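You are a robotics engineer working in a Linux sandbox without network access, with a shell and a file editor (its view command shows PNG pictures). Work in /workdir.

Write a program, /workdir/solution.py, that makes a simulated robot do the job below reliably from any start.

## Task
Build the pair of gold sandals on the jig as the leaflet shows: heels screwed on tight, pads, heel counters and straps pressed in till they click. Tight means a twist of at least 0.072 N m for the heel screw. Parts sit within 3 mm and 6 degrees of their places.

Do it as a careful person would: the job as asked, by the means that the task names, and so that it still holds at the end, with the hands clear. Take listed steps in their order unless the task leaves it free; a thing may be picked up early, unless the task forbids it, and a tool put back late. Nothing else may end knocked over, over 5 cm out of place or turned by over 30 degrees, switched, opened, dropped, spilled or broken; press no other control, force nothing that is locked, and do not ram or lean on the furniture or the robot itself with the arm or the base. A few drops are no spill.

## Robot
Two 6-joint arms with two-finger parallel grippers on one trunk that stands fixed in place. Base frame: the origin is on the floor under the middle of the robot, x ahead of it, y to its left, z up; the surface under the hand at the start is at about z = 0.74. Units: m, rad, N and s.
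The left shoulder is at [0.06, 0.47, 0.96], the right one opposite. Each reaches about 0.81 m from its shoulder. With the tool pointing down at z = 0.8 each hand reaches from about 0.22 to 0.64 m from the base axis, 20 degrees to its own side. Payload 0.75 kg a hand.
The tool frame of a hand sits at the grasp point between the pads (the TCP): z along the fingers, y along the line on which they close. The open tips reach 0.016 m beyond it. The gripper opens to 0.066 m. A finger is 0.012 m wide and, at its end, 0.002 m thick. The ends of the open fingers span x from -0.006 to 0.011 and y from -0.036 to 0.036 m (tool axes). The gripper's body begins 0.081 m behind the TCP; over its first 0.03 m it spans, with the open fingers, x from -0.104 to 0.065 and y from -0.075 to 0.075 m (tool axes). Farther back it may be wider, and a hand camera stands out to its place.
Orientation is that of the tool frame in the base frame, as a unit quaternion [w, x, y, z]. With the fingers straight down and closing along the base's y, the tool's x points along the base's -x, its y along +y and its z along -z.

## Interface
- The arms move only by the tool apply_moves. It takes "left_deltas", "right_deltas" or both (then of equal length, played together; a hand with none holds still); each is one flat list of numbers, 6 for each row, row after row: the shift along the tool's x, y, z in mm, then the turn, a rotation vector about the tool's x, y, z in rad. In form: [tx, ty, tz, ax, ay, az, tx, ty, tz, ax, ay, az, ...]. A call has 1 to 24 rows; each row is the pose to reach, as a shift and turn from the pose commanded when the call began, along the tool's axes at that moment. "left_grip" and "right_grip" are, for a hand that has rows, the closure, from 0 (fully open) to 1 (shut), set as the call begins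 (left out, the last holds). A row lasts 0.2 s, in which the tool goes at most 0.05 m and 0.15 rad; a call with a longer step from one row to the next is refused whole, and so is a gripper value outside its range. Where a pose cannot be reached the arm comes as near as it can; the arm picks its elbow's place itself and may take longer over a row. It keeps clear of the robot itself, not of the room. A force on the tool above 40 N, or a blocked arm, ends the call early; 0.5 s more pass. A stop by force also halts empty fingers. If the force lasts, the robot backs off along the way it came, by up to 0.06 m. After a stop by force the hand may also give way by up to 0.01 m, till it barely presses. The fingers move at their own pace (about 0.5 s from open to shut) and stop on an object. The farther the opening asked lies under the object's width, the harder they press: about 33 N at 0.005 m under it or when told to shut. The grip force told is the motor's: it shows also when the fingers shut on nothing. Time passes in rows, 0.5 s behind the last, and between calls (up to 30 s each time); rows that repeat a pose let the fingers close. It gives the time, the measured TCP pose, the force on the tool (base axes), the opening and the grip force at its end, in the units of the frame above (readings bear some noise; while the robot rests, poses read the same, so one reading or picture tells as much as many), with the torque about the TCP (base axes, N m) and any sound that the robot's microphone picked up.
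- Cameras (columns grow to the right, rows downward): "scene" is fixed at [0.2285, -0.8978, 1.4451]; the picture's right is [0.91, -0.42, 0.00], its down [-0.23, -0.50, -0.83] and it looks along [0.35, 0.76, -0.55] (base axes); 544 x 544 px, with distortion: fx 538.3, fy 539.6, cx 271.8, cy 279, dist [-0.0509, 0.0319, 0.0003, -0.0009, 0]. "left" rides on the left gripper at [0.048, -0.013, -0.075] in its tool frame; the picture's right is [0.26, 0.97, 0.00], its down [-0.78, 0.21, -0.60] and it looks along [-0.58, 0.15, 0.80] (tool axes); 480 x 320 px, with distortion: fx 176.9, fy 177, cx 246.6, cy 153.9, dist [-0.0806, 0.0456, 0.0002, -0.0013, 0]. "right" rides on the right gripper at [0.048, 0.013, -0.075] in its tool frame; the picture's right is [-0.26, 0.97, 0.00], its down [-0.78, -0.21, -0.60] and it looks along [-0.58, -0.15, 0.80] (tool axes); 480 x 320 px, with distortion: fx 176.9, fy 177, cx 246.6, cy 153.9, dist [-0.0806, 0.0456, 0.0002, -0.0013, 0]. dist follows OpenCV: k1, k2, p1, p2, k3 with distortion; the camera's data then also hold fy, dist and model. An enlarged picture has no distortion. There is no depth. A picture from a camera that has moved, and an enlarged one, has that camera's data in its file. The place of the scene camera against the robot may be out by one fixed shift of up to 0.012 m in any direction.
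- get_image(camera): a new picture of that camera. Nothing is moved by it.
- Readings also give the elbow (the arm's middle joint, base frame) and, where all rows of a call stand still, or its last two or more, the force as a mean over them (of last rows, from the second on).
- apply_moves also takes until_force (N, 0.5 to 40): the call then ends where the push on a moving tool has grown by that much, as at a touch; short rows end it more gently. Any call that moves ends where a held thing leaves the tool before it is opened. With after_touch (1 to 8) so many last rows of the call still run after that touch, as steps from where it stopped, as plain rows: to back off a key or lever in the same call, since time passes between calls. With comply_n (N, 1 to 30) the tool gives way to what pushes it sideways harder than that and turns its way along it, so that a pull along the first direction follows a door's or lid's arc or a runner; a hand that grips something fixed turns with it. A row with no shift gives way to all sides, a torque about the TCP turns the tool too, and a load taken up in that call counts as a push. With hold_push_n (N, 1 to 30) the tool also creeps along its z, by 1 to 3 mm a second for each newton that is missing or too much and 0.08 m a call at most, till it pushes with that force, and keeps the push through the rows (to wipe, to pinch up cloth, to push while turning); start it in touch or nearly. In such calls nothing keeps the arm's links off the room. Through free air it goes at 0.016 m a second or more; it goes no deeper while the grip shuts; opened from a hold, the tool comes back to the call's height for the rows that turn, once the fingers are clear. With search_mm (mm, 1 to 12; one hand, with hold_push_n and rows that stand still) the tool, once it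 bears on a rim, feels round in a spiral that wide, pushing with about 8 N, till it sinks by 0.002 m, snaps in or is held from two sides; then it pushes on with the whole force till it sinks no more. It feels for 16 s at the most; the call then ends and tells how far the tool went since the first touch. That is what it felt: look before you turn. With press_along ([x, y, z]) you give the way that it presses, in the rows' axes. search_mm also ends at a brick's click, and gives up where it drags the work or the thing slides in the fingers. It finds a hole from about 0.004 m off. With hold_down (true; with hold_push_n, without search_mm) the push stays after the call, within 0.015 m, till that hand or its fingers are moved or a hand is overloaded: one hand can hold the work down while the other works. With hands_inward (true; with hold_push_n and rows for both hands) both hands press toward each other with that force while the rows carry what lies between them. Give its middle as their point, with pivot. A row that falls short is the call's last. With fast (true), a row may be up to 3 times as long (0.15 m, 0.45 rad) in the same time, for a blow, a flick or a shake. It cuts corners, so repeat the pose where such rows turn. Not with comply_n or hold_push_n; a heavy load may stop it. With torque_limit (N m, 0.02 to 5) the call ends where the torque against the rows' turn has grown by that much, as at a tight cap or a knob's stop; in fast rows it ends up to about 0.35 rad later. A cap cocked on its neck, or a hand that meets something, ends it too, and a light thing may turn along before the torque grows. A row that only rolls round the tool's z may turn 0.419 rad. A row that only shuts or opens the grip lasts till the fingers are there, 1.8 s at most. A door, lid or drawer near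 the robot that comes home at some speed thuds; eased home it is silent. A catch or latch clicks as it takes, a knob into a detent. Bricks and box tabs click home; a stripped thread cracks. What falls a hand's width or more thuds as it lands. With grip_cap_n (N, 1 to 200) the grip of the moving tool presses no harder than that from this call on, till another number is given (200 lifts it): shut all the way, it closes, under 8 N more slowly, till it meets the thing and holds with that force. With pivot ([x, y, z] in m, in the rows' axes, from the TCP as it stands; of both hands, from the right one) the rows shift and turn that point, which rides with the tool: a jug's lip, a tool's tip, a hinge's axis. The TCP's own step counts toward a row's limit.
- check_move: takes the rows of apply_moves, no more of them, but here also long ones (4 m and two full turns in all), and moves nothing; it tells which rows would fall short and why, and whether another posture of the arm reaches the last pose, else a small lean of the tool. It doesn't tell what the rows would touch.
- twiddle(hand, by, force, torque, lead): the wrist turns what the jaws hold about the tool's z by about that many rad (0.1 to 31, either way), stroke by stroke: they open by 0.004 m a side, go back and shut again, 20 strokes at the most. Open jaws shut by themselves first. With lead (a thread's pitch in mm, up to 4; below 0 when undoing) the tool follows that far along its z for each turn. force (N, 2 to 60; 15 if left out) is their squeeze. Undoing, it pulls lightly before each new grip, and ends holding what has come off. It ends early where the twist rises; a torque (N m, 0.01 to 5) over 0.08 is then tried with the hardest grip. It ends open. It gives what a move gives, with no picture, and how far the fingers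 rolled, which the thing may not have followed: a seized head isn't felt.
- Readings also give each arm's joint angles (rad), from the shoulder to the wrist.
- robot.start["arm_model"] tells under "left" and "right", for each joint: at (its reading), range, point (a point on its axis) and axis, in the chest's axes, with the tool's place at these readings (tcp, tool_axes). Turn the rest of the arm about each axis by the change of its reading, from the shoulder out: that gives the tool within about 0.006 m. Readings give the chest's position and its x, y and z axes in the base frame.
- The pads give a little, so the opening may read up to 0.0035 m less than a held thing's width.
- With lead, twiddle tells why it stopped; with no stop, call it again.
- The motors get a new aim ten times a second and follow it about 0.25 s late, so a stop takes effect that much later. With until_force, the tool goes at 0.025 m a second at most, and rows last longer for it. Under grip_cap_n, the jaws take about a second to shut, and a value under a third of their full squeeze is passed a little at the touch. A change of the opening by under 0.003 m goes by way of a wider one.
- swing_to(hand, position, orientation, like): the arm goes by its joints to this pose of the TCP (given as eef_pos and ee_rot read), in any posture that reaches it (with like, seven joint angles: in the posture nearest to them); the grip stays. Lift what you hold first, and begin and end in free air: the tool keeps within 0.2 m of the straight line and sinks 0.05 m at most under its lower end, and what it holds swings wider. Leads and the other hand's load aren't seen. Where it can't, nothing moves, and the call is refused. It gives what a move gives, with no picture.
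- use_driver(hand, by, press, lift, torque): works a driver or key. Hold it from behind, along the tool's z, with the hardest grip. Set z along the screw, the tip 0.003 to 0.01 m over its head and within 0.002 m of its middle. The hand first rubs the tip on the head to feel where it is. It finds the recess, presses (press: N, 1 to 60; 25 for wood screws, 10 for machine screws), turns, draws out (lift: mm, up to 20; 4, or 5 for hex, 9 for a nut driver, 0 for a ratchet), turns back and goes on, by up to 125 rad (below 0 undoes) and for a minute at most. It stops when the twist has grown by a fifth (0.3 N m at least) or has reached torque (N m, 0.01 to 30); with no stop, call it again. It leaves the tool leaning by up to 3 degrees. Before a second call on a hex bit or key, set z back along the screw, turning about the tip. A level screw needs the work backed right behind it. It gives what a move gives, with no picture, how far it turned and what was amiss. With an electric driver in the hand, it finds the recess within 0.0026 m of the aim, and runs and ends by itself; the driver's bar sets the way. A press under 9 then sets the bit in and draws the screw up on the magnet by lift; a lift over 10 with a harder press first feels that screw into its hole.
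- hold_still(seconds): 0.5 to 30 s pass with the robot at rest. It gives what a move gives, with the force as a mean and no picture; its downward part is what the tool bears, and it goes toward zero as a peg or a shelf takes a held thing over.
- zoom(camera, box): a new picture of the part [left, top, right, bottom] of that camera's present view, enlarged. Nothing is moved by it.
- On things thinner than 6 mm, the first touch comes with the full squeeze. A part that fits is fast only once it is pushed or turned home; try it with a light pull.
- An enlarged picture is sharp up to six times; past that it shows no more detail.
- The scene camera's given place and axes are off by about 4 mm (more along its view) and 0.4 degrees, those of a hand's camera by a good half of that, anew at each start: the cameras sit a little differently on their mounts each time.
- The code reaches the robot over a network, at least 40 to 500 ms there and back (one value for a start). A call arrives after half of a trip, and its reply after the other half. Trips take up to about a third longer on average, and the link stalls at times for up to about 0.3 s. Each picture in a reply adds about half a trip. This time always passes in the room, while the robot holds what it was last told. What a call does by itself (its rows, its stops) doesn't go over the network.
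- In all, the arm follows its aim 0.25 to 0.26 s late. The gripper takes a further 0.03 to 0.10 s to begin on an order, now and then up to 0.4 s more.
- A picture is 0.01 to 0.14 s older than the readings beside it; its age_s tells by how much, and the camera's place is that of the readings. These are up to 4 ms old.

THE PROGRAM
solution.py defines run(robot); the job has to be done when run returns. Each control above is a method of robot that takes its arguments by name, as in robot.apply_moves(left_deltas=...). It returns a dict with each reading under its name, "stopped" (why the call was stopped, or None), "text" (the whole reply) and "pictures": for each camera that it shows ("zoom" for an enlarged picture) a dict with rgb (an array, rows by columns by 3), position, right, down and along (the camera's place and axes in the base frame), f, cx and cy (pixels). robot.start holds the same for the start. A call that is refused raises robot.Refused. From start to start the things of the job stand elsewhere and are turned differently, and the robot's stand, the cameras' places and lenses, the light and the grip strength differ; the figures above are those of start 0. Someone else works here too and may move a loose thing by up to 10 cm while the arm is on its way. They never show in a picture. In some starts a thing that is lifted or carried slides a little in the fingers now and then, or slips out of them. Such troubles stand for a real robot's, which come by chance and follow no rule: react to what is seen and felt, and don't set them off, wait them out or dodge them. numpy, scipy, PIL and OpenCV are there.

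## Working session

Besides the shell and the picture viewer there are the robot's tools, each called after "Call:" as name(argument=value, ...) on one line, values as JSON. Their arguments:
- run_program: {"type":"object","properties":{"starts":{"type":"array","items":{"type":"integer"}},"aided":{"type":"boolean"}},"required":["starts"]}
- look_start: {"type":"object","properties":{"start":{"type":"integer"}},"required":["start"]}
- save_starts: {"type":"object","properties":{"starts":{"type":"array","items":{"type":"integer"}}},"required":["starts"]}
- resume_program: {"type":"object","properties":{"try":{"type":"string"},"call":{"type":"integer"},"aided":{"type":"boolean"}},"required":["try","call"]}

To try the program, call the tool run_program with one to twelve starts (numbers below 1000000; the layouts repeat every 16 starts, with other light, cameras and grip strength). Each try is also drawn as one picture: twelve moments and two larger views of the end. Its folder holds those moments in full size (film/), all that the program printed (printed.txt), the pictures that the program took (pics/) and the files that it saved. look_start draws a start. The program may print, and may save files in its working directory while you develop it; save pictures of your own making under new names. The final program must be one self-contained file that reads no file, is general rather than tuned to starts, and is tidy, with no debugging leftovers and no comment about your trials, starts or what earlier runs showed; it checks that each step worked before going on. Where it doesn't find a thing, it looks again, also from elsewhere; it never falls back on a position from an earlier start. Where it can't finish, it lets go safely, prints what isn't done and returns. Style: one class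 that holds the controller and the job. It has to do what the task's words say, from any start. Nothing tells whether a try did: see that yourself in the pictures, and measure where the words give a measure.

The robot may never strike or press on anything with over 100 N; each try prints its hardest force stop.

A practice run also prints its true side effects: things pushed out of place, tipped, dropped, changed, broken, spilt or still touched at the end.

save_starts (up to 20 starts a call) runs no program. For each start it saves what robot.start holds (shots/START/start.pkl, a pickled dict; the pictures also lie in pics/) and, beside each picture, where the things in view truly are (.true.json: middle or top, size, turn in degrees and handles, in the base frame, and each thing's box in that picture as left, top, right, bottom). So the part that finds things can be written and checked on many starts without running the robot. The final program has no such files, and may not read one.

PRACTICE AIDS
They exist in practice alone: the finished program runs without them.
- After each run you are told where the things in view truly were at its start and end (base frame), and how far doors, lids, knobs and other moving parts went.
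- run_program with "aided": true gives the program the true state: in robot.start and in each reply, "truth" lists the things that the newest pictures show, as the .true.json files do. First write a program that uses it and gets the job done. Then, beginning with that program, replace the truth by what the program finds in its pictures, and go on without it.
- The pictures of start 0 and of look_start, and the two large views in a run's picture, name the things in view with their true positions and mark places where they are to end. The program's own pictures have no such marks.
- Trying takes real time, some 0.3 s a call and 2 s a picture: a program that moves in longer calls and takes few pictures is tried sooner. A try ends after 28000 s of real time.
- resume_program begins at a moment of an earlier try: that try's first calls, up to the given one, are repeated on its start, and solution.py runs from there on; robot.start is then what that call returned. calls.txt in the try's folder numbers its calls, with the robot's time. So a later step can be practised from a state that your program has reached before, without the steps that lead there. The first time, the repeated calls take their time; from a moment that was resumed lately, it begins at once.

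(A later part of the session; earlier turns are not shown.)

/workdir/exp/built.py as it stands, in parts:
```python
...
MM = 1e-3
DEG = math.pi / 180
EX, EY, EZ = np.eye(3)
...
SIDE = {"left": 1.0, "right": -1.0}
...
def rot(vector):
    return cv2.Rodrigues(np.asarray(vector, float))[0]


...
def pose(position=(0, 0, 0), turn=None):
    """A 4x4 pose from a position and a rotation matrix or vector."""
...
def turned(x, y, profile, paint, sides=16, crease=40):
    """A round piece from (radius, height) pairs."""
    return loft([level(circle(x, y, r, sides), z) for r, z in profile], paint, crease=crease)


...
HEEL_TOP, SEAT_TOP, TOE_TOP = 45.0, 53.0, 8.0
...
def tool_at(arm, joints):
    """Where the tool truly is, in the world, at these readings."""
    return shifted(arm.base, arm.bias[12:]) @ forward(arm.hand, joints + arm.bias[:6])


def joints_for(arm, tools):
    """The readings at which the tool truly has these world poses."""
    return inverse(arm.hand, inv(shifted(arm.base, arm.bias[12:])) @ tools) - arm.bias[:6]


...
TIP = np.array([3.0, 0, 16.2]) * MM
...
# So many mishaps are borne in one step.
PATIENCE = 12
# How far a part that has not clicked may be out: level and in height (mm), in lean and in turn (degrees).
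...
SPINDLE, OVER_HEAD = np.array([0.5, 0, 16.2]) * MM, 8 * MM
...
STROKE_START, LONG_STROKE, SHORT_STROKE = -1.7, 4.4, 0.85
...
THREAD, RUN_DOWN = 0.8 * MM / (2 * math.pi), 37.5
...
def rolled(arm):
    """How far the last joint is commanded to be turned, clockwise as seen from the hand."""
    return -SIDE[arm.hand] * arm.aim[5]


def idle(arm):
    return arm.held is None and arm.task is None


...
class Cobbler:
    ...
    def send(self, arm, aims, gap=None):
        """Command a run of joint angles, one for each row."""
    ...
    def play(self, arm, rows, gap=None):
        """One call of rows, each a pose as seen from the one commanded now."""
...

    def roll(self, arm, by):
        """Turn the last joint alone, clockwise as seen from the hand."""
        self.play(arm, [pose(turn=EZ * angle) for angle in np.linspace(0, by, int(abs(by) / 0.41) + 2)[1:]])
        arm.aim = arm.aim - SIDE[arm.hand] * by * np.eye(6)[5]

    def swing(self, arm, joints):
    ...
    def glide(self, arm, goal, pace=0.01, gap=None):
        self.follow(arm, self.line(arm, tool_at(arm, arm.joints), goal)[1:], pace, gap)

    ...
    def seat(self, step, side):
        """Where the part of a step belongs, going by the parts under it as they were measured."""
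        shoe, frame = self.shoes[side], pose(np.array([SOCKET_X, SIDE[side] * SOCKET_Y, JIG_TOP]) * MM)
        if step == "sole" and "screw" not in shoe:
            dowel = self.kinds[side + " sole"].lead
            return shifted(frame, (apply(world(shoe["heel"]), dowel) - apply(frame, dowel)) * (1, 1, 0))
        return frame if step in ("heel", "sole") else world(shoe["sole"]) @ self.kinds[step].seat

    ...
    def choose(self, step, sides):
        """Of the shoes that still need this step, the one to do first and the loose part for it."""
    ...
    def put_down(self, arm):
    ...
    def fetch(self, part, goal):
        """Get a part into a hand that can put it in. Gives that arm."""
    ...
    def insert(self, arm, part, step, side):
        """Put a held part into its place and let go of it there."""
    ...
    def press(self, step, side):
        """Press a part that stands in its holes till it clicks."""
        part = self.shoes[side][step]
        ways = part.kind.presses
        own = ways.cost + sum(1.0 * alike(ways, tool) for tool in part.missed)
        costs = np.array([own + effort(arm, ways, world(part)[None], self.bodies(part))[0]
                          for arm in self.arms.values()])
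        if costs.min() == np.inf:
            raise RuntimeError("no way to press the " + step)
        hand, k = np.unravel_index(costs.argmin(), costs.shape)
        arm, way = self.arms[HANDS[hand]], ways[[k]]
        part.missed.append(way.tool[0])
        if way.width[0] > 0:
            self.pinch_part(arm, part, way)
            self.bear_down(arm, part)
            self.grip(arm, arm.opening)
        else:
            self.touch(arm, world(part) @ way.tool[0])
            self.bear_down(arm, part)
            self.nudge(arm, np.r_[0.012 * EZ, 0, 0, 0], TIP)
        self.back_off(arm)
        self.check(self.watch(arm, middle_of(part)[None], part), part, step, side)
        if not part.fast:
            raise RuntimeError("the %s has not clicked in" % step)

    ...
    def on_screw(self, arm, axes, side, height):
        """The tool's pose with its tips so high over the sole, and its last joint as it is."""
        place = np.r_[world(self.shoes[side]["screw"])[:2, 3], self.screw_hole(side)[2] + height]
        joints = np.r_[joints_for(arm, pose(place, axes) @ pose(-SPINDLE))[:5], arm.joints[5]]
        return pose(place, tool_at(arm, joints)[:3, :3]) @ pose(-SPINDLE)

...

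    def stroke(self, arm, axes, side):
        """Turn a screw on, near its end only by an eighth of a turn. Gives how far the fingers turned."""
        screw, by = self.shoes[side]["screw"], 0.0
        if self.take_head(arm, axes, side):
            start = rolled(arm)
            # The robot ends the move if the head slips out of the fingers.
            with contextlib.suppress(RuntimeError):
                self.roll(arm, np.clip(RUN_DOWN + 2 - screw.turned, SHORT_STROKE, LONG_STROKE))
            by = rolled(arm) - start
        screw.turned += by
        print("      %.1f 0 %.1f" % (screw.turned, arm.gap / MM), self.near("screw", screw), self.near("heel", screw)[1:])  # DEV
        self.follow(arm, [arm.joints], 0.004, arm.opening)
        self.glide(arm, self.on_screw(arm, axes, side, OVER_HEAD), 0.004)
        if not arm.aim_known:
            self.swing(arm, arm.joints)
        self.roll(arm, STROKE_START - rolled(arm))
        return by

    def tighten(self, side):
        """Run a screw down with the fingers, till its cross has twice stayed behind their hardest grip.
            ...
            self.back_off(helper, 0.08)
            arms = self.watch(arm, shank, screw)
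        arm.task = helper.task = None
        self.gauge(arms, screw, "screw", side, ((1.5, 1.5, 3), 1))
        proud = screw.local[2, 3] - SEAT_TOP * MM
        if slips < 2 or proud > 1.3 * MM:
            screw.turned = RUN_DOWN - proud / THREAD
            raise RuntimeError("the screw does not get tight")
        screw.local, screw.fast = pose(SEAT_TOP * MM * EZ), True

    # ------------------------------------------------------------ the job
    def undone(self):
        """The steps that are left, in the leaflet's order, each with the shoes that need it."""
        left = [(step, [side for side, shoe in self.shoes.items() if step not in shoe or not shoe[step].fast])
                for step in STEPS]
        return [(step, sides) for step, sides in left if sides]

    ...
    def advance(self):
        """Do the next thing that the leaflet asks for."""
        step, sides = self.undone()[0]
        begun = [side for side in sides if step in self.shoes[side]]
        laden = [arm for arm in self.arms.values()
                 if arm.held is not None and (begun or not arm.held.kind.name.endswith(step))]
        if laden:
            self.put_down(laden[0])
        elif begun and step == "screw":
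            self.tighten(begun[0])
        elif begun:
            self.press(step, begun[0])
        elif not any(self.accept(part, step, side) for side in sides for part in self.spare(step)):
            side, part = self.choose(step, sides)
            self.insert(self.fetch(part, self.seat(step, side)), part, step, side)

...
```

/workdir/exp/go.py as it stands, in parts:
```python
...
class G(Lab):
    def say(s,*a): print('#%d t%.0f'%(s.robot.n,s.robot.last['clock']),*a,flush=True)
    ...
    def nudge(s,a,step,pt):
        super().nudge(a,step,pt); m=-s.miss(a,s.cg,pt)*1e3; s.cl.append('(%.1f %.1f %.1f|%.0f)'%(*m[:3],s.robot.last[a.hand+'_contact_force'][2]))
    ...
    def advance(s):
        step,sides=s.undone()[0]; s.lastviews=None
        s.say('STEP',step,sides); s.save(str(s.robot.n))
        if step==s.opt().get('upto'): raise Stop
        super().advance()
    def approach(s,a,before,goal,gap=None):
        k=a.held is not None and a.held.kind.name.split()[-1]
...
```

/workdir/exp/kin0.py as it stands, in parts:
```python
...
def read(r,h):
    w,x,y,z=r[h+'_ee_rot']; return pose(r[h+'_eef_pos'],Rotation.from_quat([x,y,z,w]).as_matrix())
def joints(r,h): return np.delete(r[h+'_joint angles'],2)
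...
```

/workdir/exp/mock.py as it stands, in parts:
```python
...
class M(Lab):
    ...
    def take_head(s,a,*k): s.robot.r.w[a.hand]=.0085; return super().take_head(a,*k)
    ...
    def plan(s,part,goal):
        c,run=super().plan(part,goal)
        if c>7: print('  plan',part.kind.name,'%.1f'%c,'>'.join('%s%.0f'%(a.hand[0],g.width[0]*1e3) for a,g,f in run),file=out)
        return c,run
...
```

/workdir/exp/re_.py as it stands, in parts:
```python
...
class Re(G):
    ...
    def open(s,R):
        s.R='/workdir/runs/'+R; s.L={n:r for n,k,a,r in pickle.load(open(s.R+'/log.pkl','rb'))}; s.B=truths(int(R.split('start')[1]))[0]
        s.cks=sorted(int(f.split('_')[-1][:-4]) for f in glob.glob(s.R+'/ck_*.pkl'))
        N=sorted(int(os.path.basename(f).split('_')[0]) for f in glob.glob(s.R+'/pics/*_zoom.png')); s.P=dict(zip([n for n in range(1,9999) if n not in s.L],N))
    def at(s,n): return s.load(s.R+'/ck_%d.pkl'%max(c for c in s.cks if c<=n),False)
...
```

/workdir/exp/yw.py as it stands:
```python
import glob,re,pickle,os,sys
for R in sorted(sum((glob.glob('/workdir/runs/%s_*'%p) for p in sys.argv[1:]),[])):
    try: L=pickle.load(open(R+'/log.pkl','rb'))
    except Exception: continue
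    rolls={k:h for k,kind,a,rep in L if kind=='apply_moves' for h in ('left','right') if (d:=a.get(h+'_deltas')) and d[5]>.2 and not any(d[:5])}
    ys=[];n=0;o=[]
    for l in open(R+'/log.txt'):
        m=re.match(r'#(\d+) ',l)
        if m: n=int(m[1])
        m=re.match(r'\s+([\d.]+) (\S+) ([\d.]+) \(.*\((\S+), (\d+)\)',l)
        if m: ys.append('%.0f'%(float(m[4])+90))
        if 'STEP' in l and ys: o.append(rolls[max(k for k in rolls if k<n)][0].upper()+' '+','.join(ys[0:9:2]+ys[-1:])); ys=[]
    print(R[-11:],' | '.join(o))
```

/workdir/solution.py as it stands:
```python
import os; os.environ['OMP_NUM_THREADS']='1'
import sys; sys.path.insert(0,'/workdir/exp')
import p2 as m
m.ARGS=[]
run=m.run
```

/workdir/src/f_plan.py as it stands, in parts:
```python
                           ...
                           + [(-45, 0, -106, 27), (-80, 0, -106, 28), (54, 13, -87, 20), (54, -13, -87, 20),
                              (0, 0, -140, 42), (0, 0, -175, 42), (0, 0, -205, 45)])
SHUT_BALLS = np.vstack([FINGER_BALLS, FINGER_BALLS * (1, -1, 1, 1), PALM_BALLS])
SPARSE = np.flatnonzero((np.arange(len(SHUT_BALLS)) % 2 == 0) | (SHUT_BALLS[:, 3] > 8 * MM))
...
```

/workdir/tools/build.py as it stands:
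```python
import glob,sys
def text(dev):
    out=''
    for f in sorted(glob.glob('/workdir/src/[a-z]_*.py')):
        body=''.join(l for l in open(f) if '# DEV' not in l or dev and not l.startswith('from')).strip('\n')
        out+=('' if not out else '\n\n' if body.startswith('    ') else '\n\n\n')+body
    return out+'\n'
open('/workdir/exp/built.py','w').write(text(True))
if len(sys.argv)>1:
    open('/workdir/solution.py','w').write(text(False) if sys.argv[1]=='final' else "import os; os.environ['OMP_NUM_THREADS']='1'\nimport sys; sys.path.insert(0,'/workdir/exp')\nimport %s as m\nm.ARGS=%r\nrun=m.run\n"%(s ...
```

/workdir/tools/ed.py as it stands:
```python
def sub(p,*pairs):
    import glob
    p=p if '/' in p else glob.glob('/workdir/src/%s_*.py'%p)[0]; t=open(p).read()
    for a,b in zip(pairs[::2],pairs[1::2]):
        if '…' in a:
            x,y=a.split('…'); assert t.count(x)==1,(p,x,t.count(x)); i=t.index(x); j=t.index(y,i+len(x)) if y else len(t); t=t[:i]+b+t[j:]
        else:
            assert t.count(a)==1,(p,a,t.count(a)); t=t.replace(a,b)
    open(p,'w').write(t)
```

View /workdir/tmp/m.png

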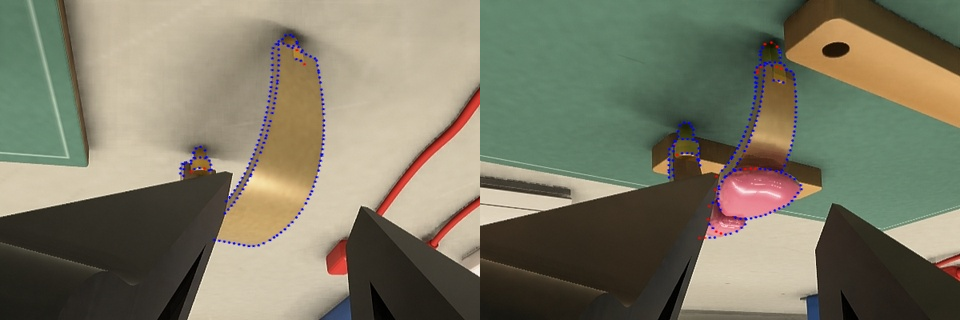

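```bash
cd /workdir; python - <<'E'
import sys; sys.path.insert(0,'tools')
from ed import sub
sub('f','''                              (0, 0, -140, 42), (0, 0, -175, 42), (0, 0, -205, 45)])''',
'''                              (0, 0, -140, 42), (0, 0, -175, 42), (0, 0, -205, 45)]
                           + [(x, y, -92, 14) for x in (-10, 12) for y in (-66, 66)])''')
sub('j','PATIENCE = 12','PATIENCE = 16',
'# The roll at which a stroke of the wrist begins…# A hand that leans','''# The wrist's roll between strokes, the longest and the shortest stroke (rad).
LOOKING_ROLL, LONG_STROKE, SHORT_STROKE = -1.7, 4.6, 0.85
''',
'''def idle(arm):''','''def next_stroke(hand, screw):
    """The wrist's roll at the start of the next stroke on a screw, its length, and whether it seats the head.

    The fingertips drag the sole round within the play of its holes. The strokes are so timed that it
    drifts to the left on the way down and is drawn back to the middle as the head seats.
    A screw that is tight already is backed off till just before that.
    """
    left = RUN_DOWN - 0.7 - screw.turned
    if screw.fast:
        return LOOKING_ROLL - left, left, False
    if left > 0.2:
        return {"left": -2.95, "right": -1.7}[hand], min(left, LONG_STROKE), False
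    if left > -0.7:
        return {"left": 1.15, "right": -2.95}[hand], 1.8, True
    return LOOKING_ROLL, SHORT_STROKE, False


def idle(arm):''',
'''        """Turn the last joint alone, clockwise as seen from the hand."""
        self.play(arm, [pose(turn=EZ * angle) for angle in np.linspace(0, by, int(abs(by) / 0.41) + 2)[1:]])
        arm.aim = arm.aim - SIDE[arm.hand] * by * np.eye(6)[5]
''','''        """Turn the last joint alone to a roll."""
        by = to - rolled(arm)
        if abs(by) > 0.02:
            self.play(arm, [pose(turn=EZ * angle) for angle in np.linspace(0, by, int(abs(by) / 0.41) + 2)[1:]])
            arm.aim = arm.aim - SIDE[arm.hand] * by * np.eye(6)[5]
''','def roll(self, arm, by):','def roll(self, arm, to):')
sub('m','''            self.nudge(arm, np.r_[0.012 * EZ, 0, 0, 0], TIP)
''','''            # The shoulder alone lifts the tips without dragging them.
            self.send(arm, [arm.aim - (0, 0.09, 0, 0, 0, 0)])
''',
'    def stroke(self…        screw.turned += by','''    def stroke(self, arm, axes, side):
        """Turn a screw with one grip of its head. Gives how far the fingers turned."""
        screw, by = self.shoes[side]["screw"], 0.0
        start, length, seating = next_stroke(arm.hand, screw)
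        self.roll(arm, start)
        # For seating, the tips bear on the toe's side of the head, if the arm reaches that far.
        leant = self.on_screw(arm, rot(EY * (axes[0, 2] + 1.5 * DEG)) @ axes, side, OVER_HEAD)
        seating = seating and joints_for(arm, leant)[2] > 0.55
        if seating:
            self.glide(arm, leant, 0.004)
        if self.take_head(arm, leant[:3, :3] if seating else axes, side):
            start = rolled(arm)
            # The robot ends the move if the head slips out of the fingers.
            with contextlib.suppress(RuntimeError):
                self.roll(arm, start + length)
            by, screw.fast = rolled(arm) - start, False
''',
'''        self.roll(arm, STROKE_START - rolled(arm))
        return by''','''        self.roll(arm, LOOKING_ROLL)
        return by''',
'''        self.roll(arm, STROKE_START - rolled(arm))
        self.settle''','''        self.roll(arm, LOOKING_ROLL)
        self.settle''',
'''        screw.local, screw.fast = pose(SEAT_TOP * MM * EZ), True
''','''        screw.local, screw.fast, screw.turned = pose(SEAT_TOP * MM * EZ), True, RUN_DOWN + 1.6

    def centre_screw(self, side):
        """A pad won't stay on a screw that is off the middle of its hole: take it off and seat the screw anew."""
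        pad = self.shoes[side].pop("pad")
        pad.missed.clear()
        self.put_down(self.fetch(pad, self.seat("pad", side)))
        self.tighten(side)
''',
'''        elif begun:
            self.press''','''        elif begun and step == "pad" and len(self.shoes[begun[0]][step].missed) > 3:
            self.centre_screw(begun[0])
        elif begun:
            self.press''')
E
grep -n "self.roll(\|STROKE_START" src/*.py exp/go.py exp/mock.py; python tools/build.py; cat exp/mock.py; cat exp/inject.txt
```

```text
src/m_handle.py:324:        self.roll(arm, start)
src/m_handle.py:334:                self.roll(arm, start + length)
src/m_handle.py:342:        self.roll(arm, LOOKING_ROLL)
src/m_handle.py:355:        self.roll(arm, LOOKING_ROLL)
# offline run of the whole job with an ideal robot and no vision: finds exceptions, missing routes and plans. args: starts (with tmp/partsS.pkl)
from lab import *
import traceback
class Bot:
    class Refused(Exception): pass
    def __init__(s,S):
        s.start=pickle.load(open('/workdir/shots/0/start.pkl','rb')); s.q={h:read_joints(h,s.start) for h in HANDS}
        s.cmd={h:forward(h,s.q[h]+lag(h,s.q[h])[0]) for h in HANDS}; s.gap={h:.066 for h in HANDS}; s.w={h:0 for h in HANDS}; s.t=0; s.sound=''
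    def reply(s):
        r=dict(stopped=None,text=s.sound,clock=s.t); s.sound=''
        for h in HANDS:
            a=inverse(h,s.cmd[h]); sag,fr=lag(h,a); s.q[h]=np.clip(s.q[h],a-sag-fr,a-sag+fr); T=forward(h,s.q[h]); x,y,z,w=Rotation.from_matrix(T[:3,:3]).as_quat()
            r.update({h+'_eef_pos':T[:3,3]+shoulder_of(h),h+'_ee_rot':[w,x,y,z],h+'_joint angles':np.insert(s.q[h],2,0),h+'_finger_gap':max(s.gap[h],s.w[h]),h+'_finger_force':0,h+'_moment':[0,0,0],h+'_contact_force':[0,0,0]})
        return r
    def apply_moves(s,**k):
        for h in HANDS:
            if h+'_deltas' in k:
                d=np.reshape(k[h+'_deltas'],(-1,6)); assert 0<len(d)<=24 and np.isfinite(d).all(); c=s.cmd[h]; p=np.eye(4)
                for r in d:
                    n=pose(r[:3]*MM,r[3:]); a,b=apart(n,p); assert a<=.05 and (b<=.15 or b<=.419 and abs(r[3:5]).max()<1e-6),(a,b); p=n
                    s.cmd[h]=c@n; a=inverse(h,s.cmd[h]); sag,fr=lag(h,a); s.q[h]=np.clip(s.q[h],a-sag-fr,a-sag+fr)
                s.t+=.2*len(d)+.8
            if h+'_grip' in k: s.gap[h]=.066*(1-k[h+'_grip'])
        return s.reply()
    def swing_to(s,hand,position,orientation,like):
        w,x,y,z=orientation; s.cmd[hand]=pose(position-shoulder_of(hand),Rotation.from_quat([x,y,z,w]).as_matrix()); return s.reply()
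    def zoom(s,**k): return dict(pictures=dict(zoom=s.start['pictures']['left']))
class M(Lab):
    def find_board(s): pass
    def near(s,*a): return (0,0,0)
    def survey(s,arm): return s.snap(arm)
    def measure(s,views,part,*a,**k):
        if part.kind.name=='screw' and part.turned>37: part.local[2,3]=SEAT_TOP*MM
        return 1.0
    def comb(s,*a):
        for n,f in s.P:
            if 'sole' not in n and n!='pad': s.inspect(f[:3,3],.04,3); s.add_part(n,f)
    def pinch_part(s,a,p,g): s.robot.r.w[a.hand]=g.width[0]; super().pinch_part(a,p,g)
    def take_head(s,a,*k): s.robot.r.w[a.hand]=.0085; return super().take_head(a,*k)
    def back_off(s,a,*k): s.robot.r.w[a.hand]=0; super().back_off(a,*k)
    def push(s,a,F,pt):
        if F==5: s.robot.r.sound='heard: snap'
        super().push(a,F*.1,pt)
    def find_head(s,arms,side): super().find_head(arms,side); return s.shoes[side]['screw'].turned
    def over_screw(s,sc):
        r=super().over_screw(sc); print('  lean %.0f'%(np.arccos(min(1,-r[1][2,2]))/DEG),file=out); return r
    def steady(s,a,side): super().steady(a,side); print('  steady',a.task,file=out)
    def look_over(s,side):
        if os.environ.get('KICK') in s.shoes[side] and not hasattr(s,'kicked'): s.kicked=1; p=s.shoes[side]['sole']; p.local=nudged(p.local,np.array([0,0,0,0,0,.2*SIDE[side]])); print('  kicked',file=out)
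        super().look_over(side)
    def pick(s,a,p,g):
        if hasattr(s,'kicked'): print('  pick',p.kind.name,file=out)
        super().pick(a,p,g)
    def check(s,arms,p,step,side):
        w=offset(world(p),s.nearest_seat(p,step,side))/np.repeat([MM,DEG],3)
        if abs(w).max()>1.2: print('  off',step,w.round(1),file=out)
        p.local,p.parent=s.nearest_seat(p,step,side),None; super().check(arms,p,step,side)
    def find_again(s,part): part.in_doubt=False
    def plan(s,part,goal):
        c,run=super().plan(part,goal)
        if c>7: print('  plan',part.kind.name,'%.1f'%c,'>'.join('%s%.0f'%(a.hand[0],g.width[0]*1e3) for a,g,f in run),file=out)
        return c,run
    def mishap(s):
        print(' MISHAP',s.undone()[0],sys.exc_info()[1],[f.name for f in traceback.extract_tb(sys.exc_info()[2])][1:],file=out); s.bad+=1
        if s.bad>2: raise KeyError
built.unturned=lambda a,b:a>38.5
built.find_leaflet=lambda *a:None
out=sys.stdout; sys.stdout=open(os.devnull,'w')
for S in sys.argv[1:]:
    S,L=int(S.split(":")[0]),int(S.split(":")[-1])
    s=M(Bot(S)); s.bad=0; s.P,F=pickle.load(open(f'/workdir/tmp/parts{S}.pkl','rb')); keep=s.parts; s.from_truth(L); s.parts=keep; s.leaflet.local=F; s.leaflet.shape=leaflet_shape(220); t=time.time()
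    try: s.run()
    except KeyError: pass
    except Exception: traceback.print_exc(file=out)
    print(L%16,'left',s.undone()[:1],'calls',s.robot.n,'t %.0f cpu %.0f'%(s.robot.r.t,time.time()-t),file=out,flush=True)
{63:dict(nosteady=1),49:dict(heel=.5,pad=.7,bow=.6),52:dict(sole=.4,counter=.8,screw=.5),58:dict(screw=.85,wide=.7,pad=.3),61:dict(heel=.8,counter=.4,bow=.9)}
```

```bash
cd /workdir/exp; python - <<'E'
import sys; sys.path.insert(0,'../tools')
from ed import sub
sub('./mock.py',"        if F==5: s.robot.r.sound","        if F==5 and not (os.environ.get('POP') and s.undone()[0][0]=='pad' and not hasattr(s,'redone')): s.robot.r.sound",
"    def find_again(","""    def centre_screw(s,side): s.redone=1; print('  redo',side,file=out); super().centre_screw(side)
    def roll(s,a,to):
        T=tool_at(a,a.joints); f=rolled(a); super().roll(a,to)
        if a.gap<.01 and abs(abs(to-f)-2)<.5: print('  stroke %.1f %s az %.0f tilt'%(to-f,a.hand,np.arctan2(T[1,0],T[0,0])/DEG-46),(T[:2,2]/DEG).round(1),'j3 %.2f'%a.joints[2],file=out)
    def find_again(""","if c>7:","if c>7 or 'sole' in part.kind.name and (c>4 or run[0][1].width[0]<.02):")
E
(POP=1 python mock.py 22 19 16:15 > ../tmp/m1.txt 2>&1 & python mock.py 21 17 20 > ../tmp/m2.txt 2>&1; wait); cat ../tmp/m1.txt ../tmp/m2.txt | uniq
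```

```text
  off heel [ 0.  -0.  -1.2  0.   0.   0. ]
  lean 0
  stroke 1.8 right az 3 tilt [-1.6 -0.7] j3 1.24
  lean 0
  stroke 1.8 left az 14 tilt [-1.6  0.5] j3 1.62
 MISHAP ('pad', ['left', 'right']) the pad has not clicked in ['advance', 'press']
6 left [('pad', ['left', 'right'])] calls 1192 t 1574 cpu 58
  plan heel 7.6 l47>r37>l47
  lean 0
  stroke 1.8 right az -13 tilt [-1.8 -0.5] j3 1.35
  lean 3
  stroke 1.8 right az -6 tilt [-1.9  1.7] j3 0.75
 MISHAP ('pad', ['left', 'right']) the pad has not clicked in ['advance', 'press']
3 left [('pad', ['left', 'right'])] calls 1187 t 1531 cpu 57
  lean 0
  stroke 1.8 right az -17 tilt [-1.9 -0.5] j3 1.11
  lean 9
  steady steadying
  stroke 1.8 right az -8 tilt [5.7 6.1] j3 0.73
  off pad [-1.6  1.8 -1.3  0.5  0.5  0. ]
 MISHAP ('pad', ['left', 'right']) the pad has not clicked in ['advance', 'press']
15 left [('pad', ['left', 'right'])] calls 1210 t 1596 cpu 45
  plan heel 7.3 l47>r37>l47
  plan heel 9.4 l47>r37>l46
  plan heel 9.1 l47>r37>l46
  plan left sole 4.5 l57
  lean 0
  stroke 1.8 right az -21 tilt [-1.9 -0.4] j3 1.32
  lean 2
  stroke 1.8 right az -12 tilt [-1.9  0.8] j3 0.76
  plan counter 15.6 r54>l4>r54>l4>r54
  plan counter 7.9 r54>l4
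  plan counter 12.3 l54>r4>l54>r4
  off counter [-1.2 -0.6 -1.8 -0.1  0.4  0.1]
  plan counter 15.6 r54>l4>r54>l4>r54
  plan counter 14.2 r54>l4>r54>l4>r54
  plan counter 10.6 l4>r54>l4>r54
  plan counter 7.7 r54>l4>r54
  off bow [-0.3  0.4 -1.4  0.1  0.1 -0. ]
5 left [] calls 1548 t 2219 cpu 156
  plan heel 7.8 l43>r37>l43
  lean 0
  stroke 1.8 left az 15 tilt [-1.7  0.6] j3 1.22
  lean 0
  stroke 1.8 right az -5 tilt [-1.7 -0.6] j3 1.32
  off bow [-0.5  0.4 -1.6  0.1  0.2 -0.1]
1 left [] calls 1367 t 1846 cpu 96
  lean 0
  stroke 1.8 right az -4 tilt [-1.7 -0.6] j3 1.27
  lean 0
  stroke 1.8 right az -13 tilt [-1.7 -0.4] j3 1.73
  off counter [-1.2 -0.4 -0.3 -0.1  0.4  0.1]
  off bow [-0.1 -0.3 -1.5 -0.1  0.1 -0. ]
4 left [] calls 1596 t 2110 cpu 99
```

```bash
cd /workdir/exp; sed -i 's/s.bad>2/s.bad>5/' mock.py; cat > cmp.py <<'E'
# compare present plans with those logged in earlier runs
from re_ import *
import re,io,contextlib
r=None
for R in sys.argv[1:]:
    if r is None: r=Re(R)
    else: r.open(R)
    T=open('/workdir/runs/%s/log.txt'%R).read(); o=[]
    for m in re.finditer(r"#(\d+) t\d+ STEP (\w+) (\[.*\])\n((?:#\1 t\d+ +plan .*\n)+)",T):
        old=float(re.findall(r'plan \D+ (\S+)',m[4])[-1]); r.at(int(m[1]))
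        if m[2] in('screw','pad'): continue
        with contextlib.redirect_stdout(io.StringIO()): side,p=r.choose(m[2],eval(m[3])); c,run=r.plan(p,r.seat(m[2],side))
        o.append('%s %.1f'%(m[2],old)+('' if abs(c-old)<.25 else '->%.1f'%c))
    print(R,' '.join(o),flush=True)
E
(POP=1 python mock.py 22 > ../tmp/m1.txt 2>&1; python cmp.py 060_start83 060_start79 >> ../tmp/m1.txt 2>&1) & python cmp.py 059_start53 060_start65 060_start72 060_start76 > ../tmp/m2.txt 2>&1; wait; cat ../tmp/m1.txt ../tmp/m2.txt | uniq -c
```

```text
      1   off heel [ 0.  -0.  -1.2  0.   0.   0. ]
      1   lean 0
      1   stroke 1.8 right az 3 tilt [-1.6 -0.7] j3 1.24
      1   lean 0
      1   stroke 1.8 left az 14 tilt [-1.6  0.5] j3 1.62
      4  MISHAP ('pad', ['left', 'right']) the pad has not clicked in ['advance', 'press']
      1   redo left
      1   lean 0
      1   stroke -2.3 left az 44 tilt [-0.   0.5] j3 1.63
      1   stroke 1.8 left az 14 tilt [-1.6  0.5] j3 1.62
      1   off bow [-0.7  0.4 -1.6  0.1  0.2 -0.1]
      1 6 left [] calls 1742 t 2474 cpu 113
      1 060_start83 heel 1.3 heel 1.2 sole 1.7 sole 1.5 sole 1.1 counter 1.0 counter 0.3 wide 1.7 wide 1.8 wide 4.2 bow 5.4->2.4 bow 6.0 bow 0.9
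      1 060_start79 heel 2.0 heel 0.6 sole 2.7 sole 1.2 counter 8.3 counter 0.1 wide 2.5 wide 5.6 wide 4.7 bow 5.5 bow 11.2 bow 2.1
      1 059_start53 heel 9.7 heel 1.2 sole 3.6->4.6 sole 0.4->1.1 counter 2.3 counter 15.1->15.4 wide 6.4 wide 0.5 bow 7.0->6.5 bow 1.3
      1 060_start65 heel 0.6 heel 1.1 sole 1.1 sole 0.7 counter 0.1 counter 0.2 counter 5.1 wide 0.4 wide 0.3 bow 2.4 bow 0.9
      1 060_start72 heel 0.3 heel 4.9 sole 1.8 sole 0.9 counter 0.5 counter 0.1 wide 4.9 wide 0.3 bow 6.9 bow 4.7
      1 060_start76 heel 0.1 heel 3.9 sole 1.1 sole 1.5 counter 0.3 counter 0.9 wide 6.0 wide 0.5 bow 3.7 bow 6.0
```

```bash
cd /workdir; python - <<'E'
import sys; sys.path.insert(0,'tools')
from ed import sub
sub('exp/go.py',"        super().advance()\n","""        if step=='pad' and G.inject.pop('again',0): return s.tighten('right')
        super().advance()
    def press(s,step,side):
        if step=='pad' and G.inject.pop('redo',0): s.say('REDO'); return s.centre_screw(side)
        super().press(step,side)
""")
E
echo "{96:dict(sole=.55,redo=1),98:dict(sole=.75,redo=1),86:dict(again=1,redo=1),90:dict(again=1,redo=1),93:dict(redo=1,sole=.3),94:dict(redo=1),89:dict(redo=1)}" > exp/inject.txt; cp -r src tmp/src_063; python tools/build.py go most=14 real=4200; cat solution.py
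```

```text
import os; os.environ['OMP_NUM_THREADS']='1'
import sys; sys.path.insert(0,'/workdir/exp')
import go as m
m.ARGS=['most=14', 'real=4200']
run=m.run
```

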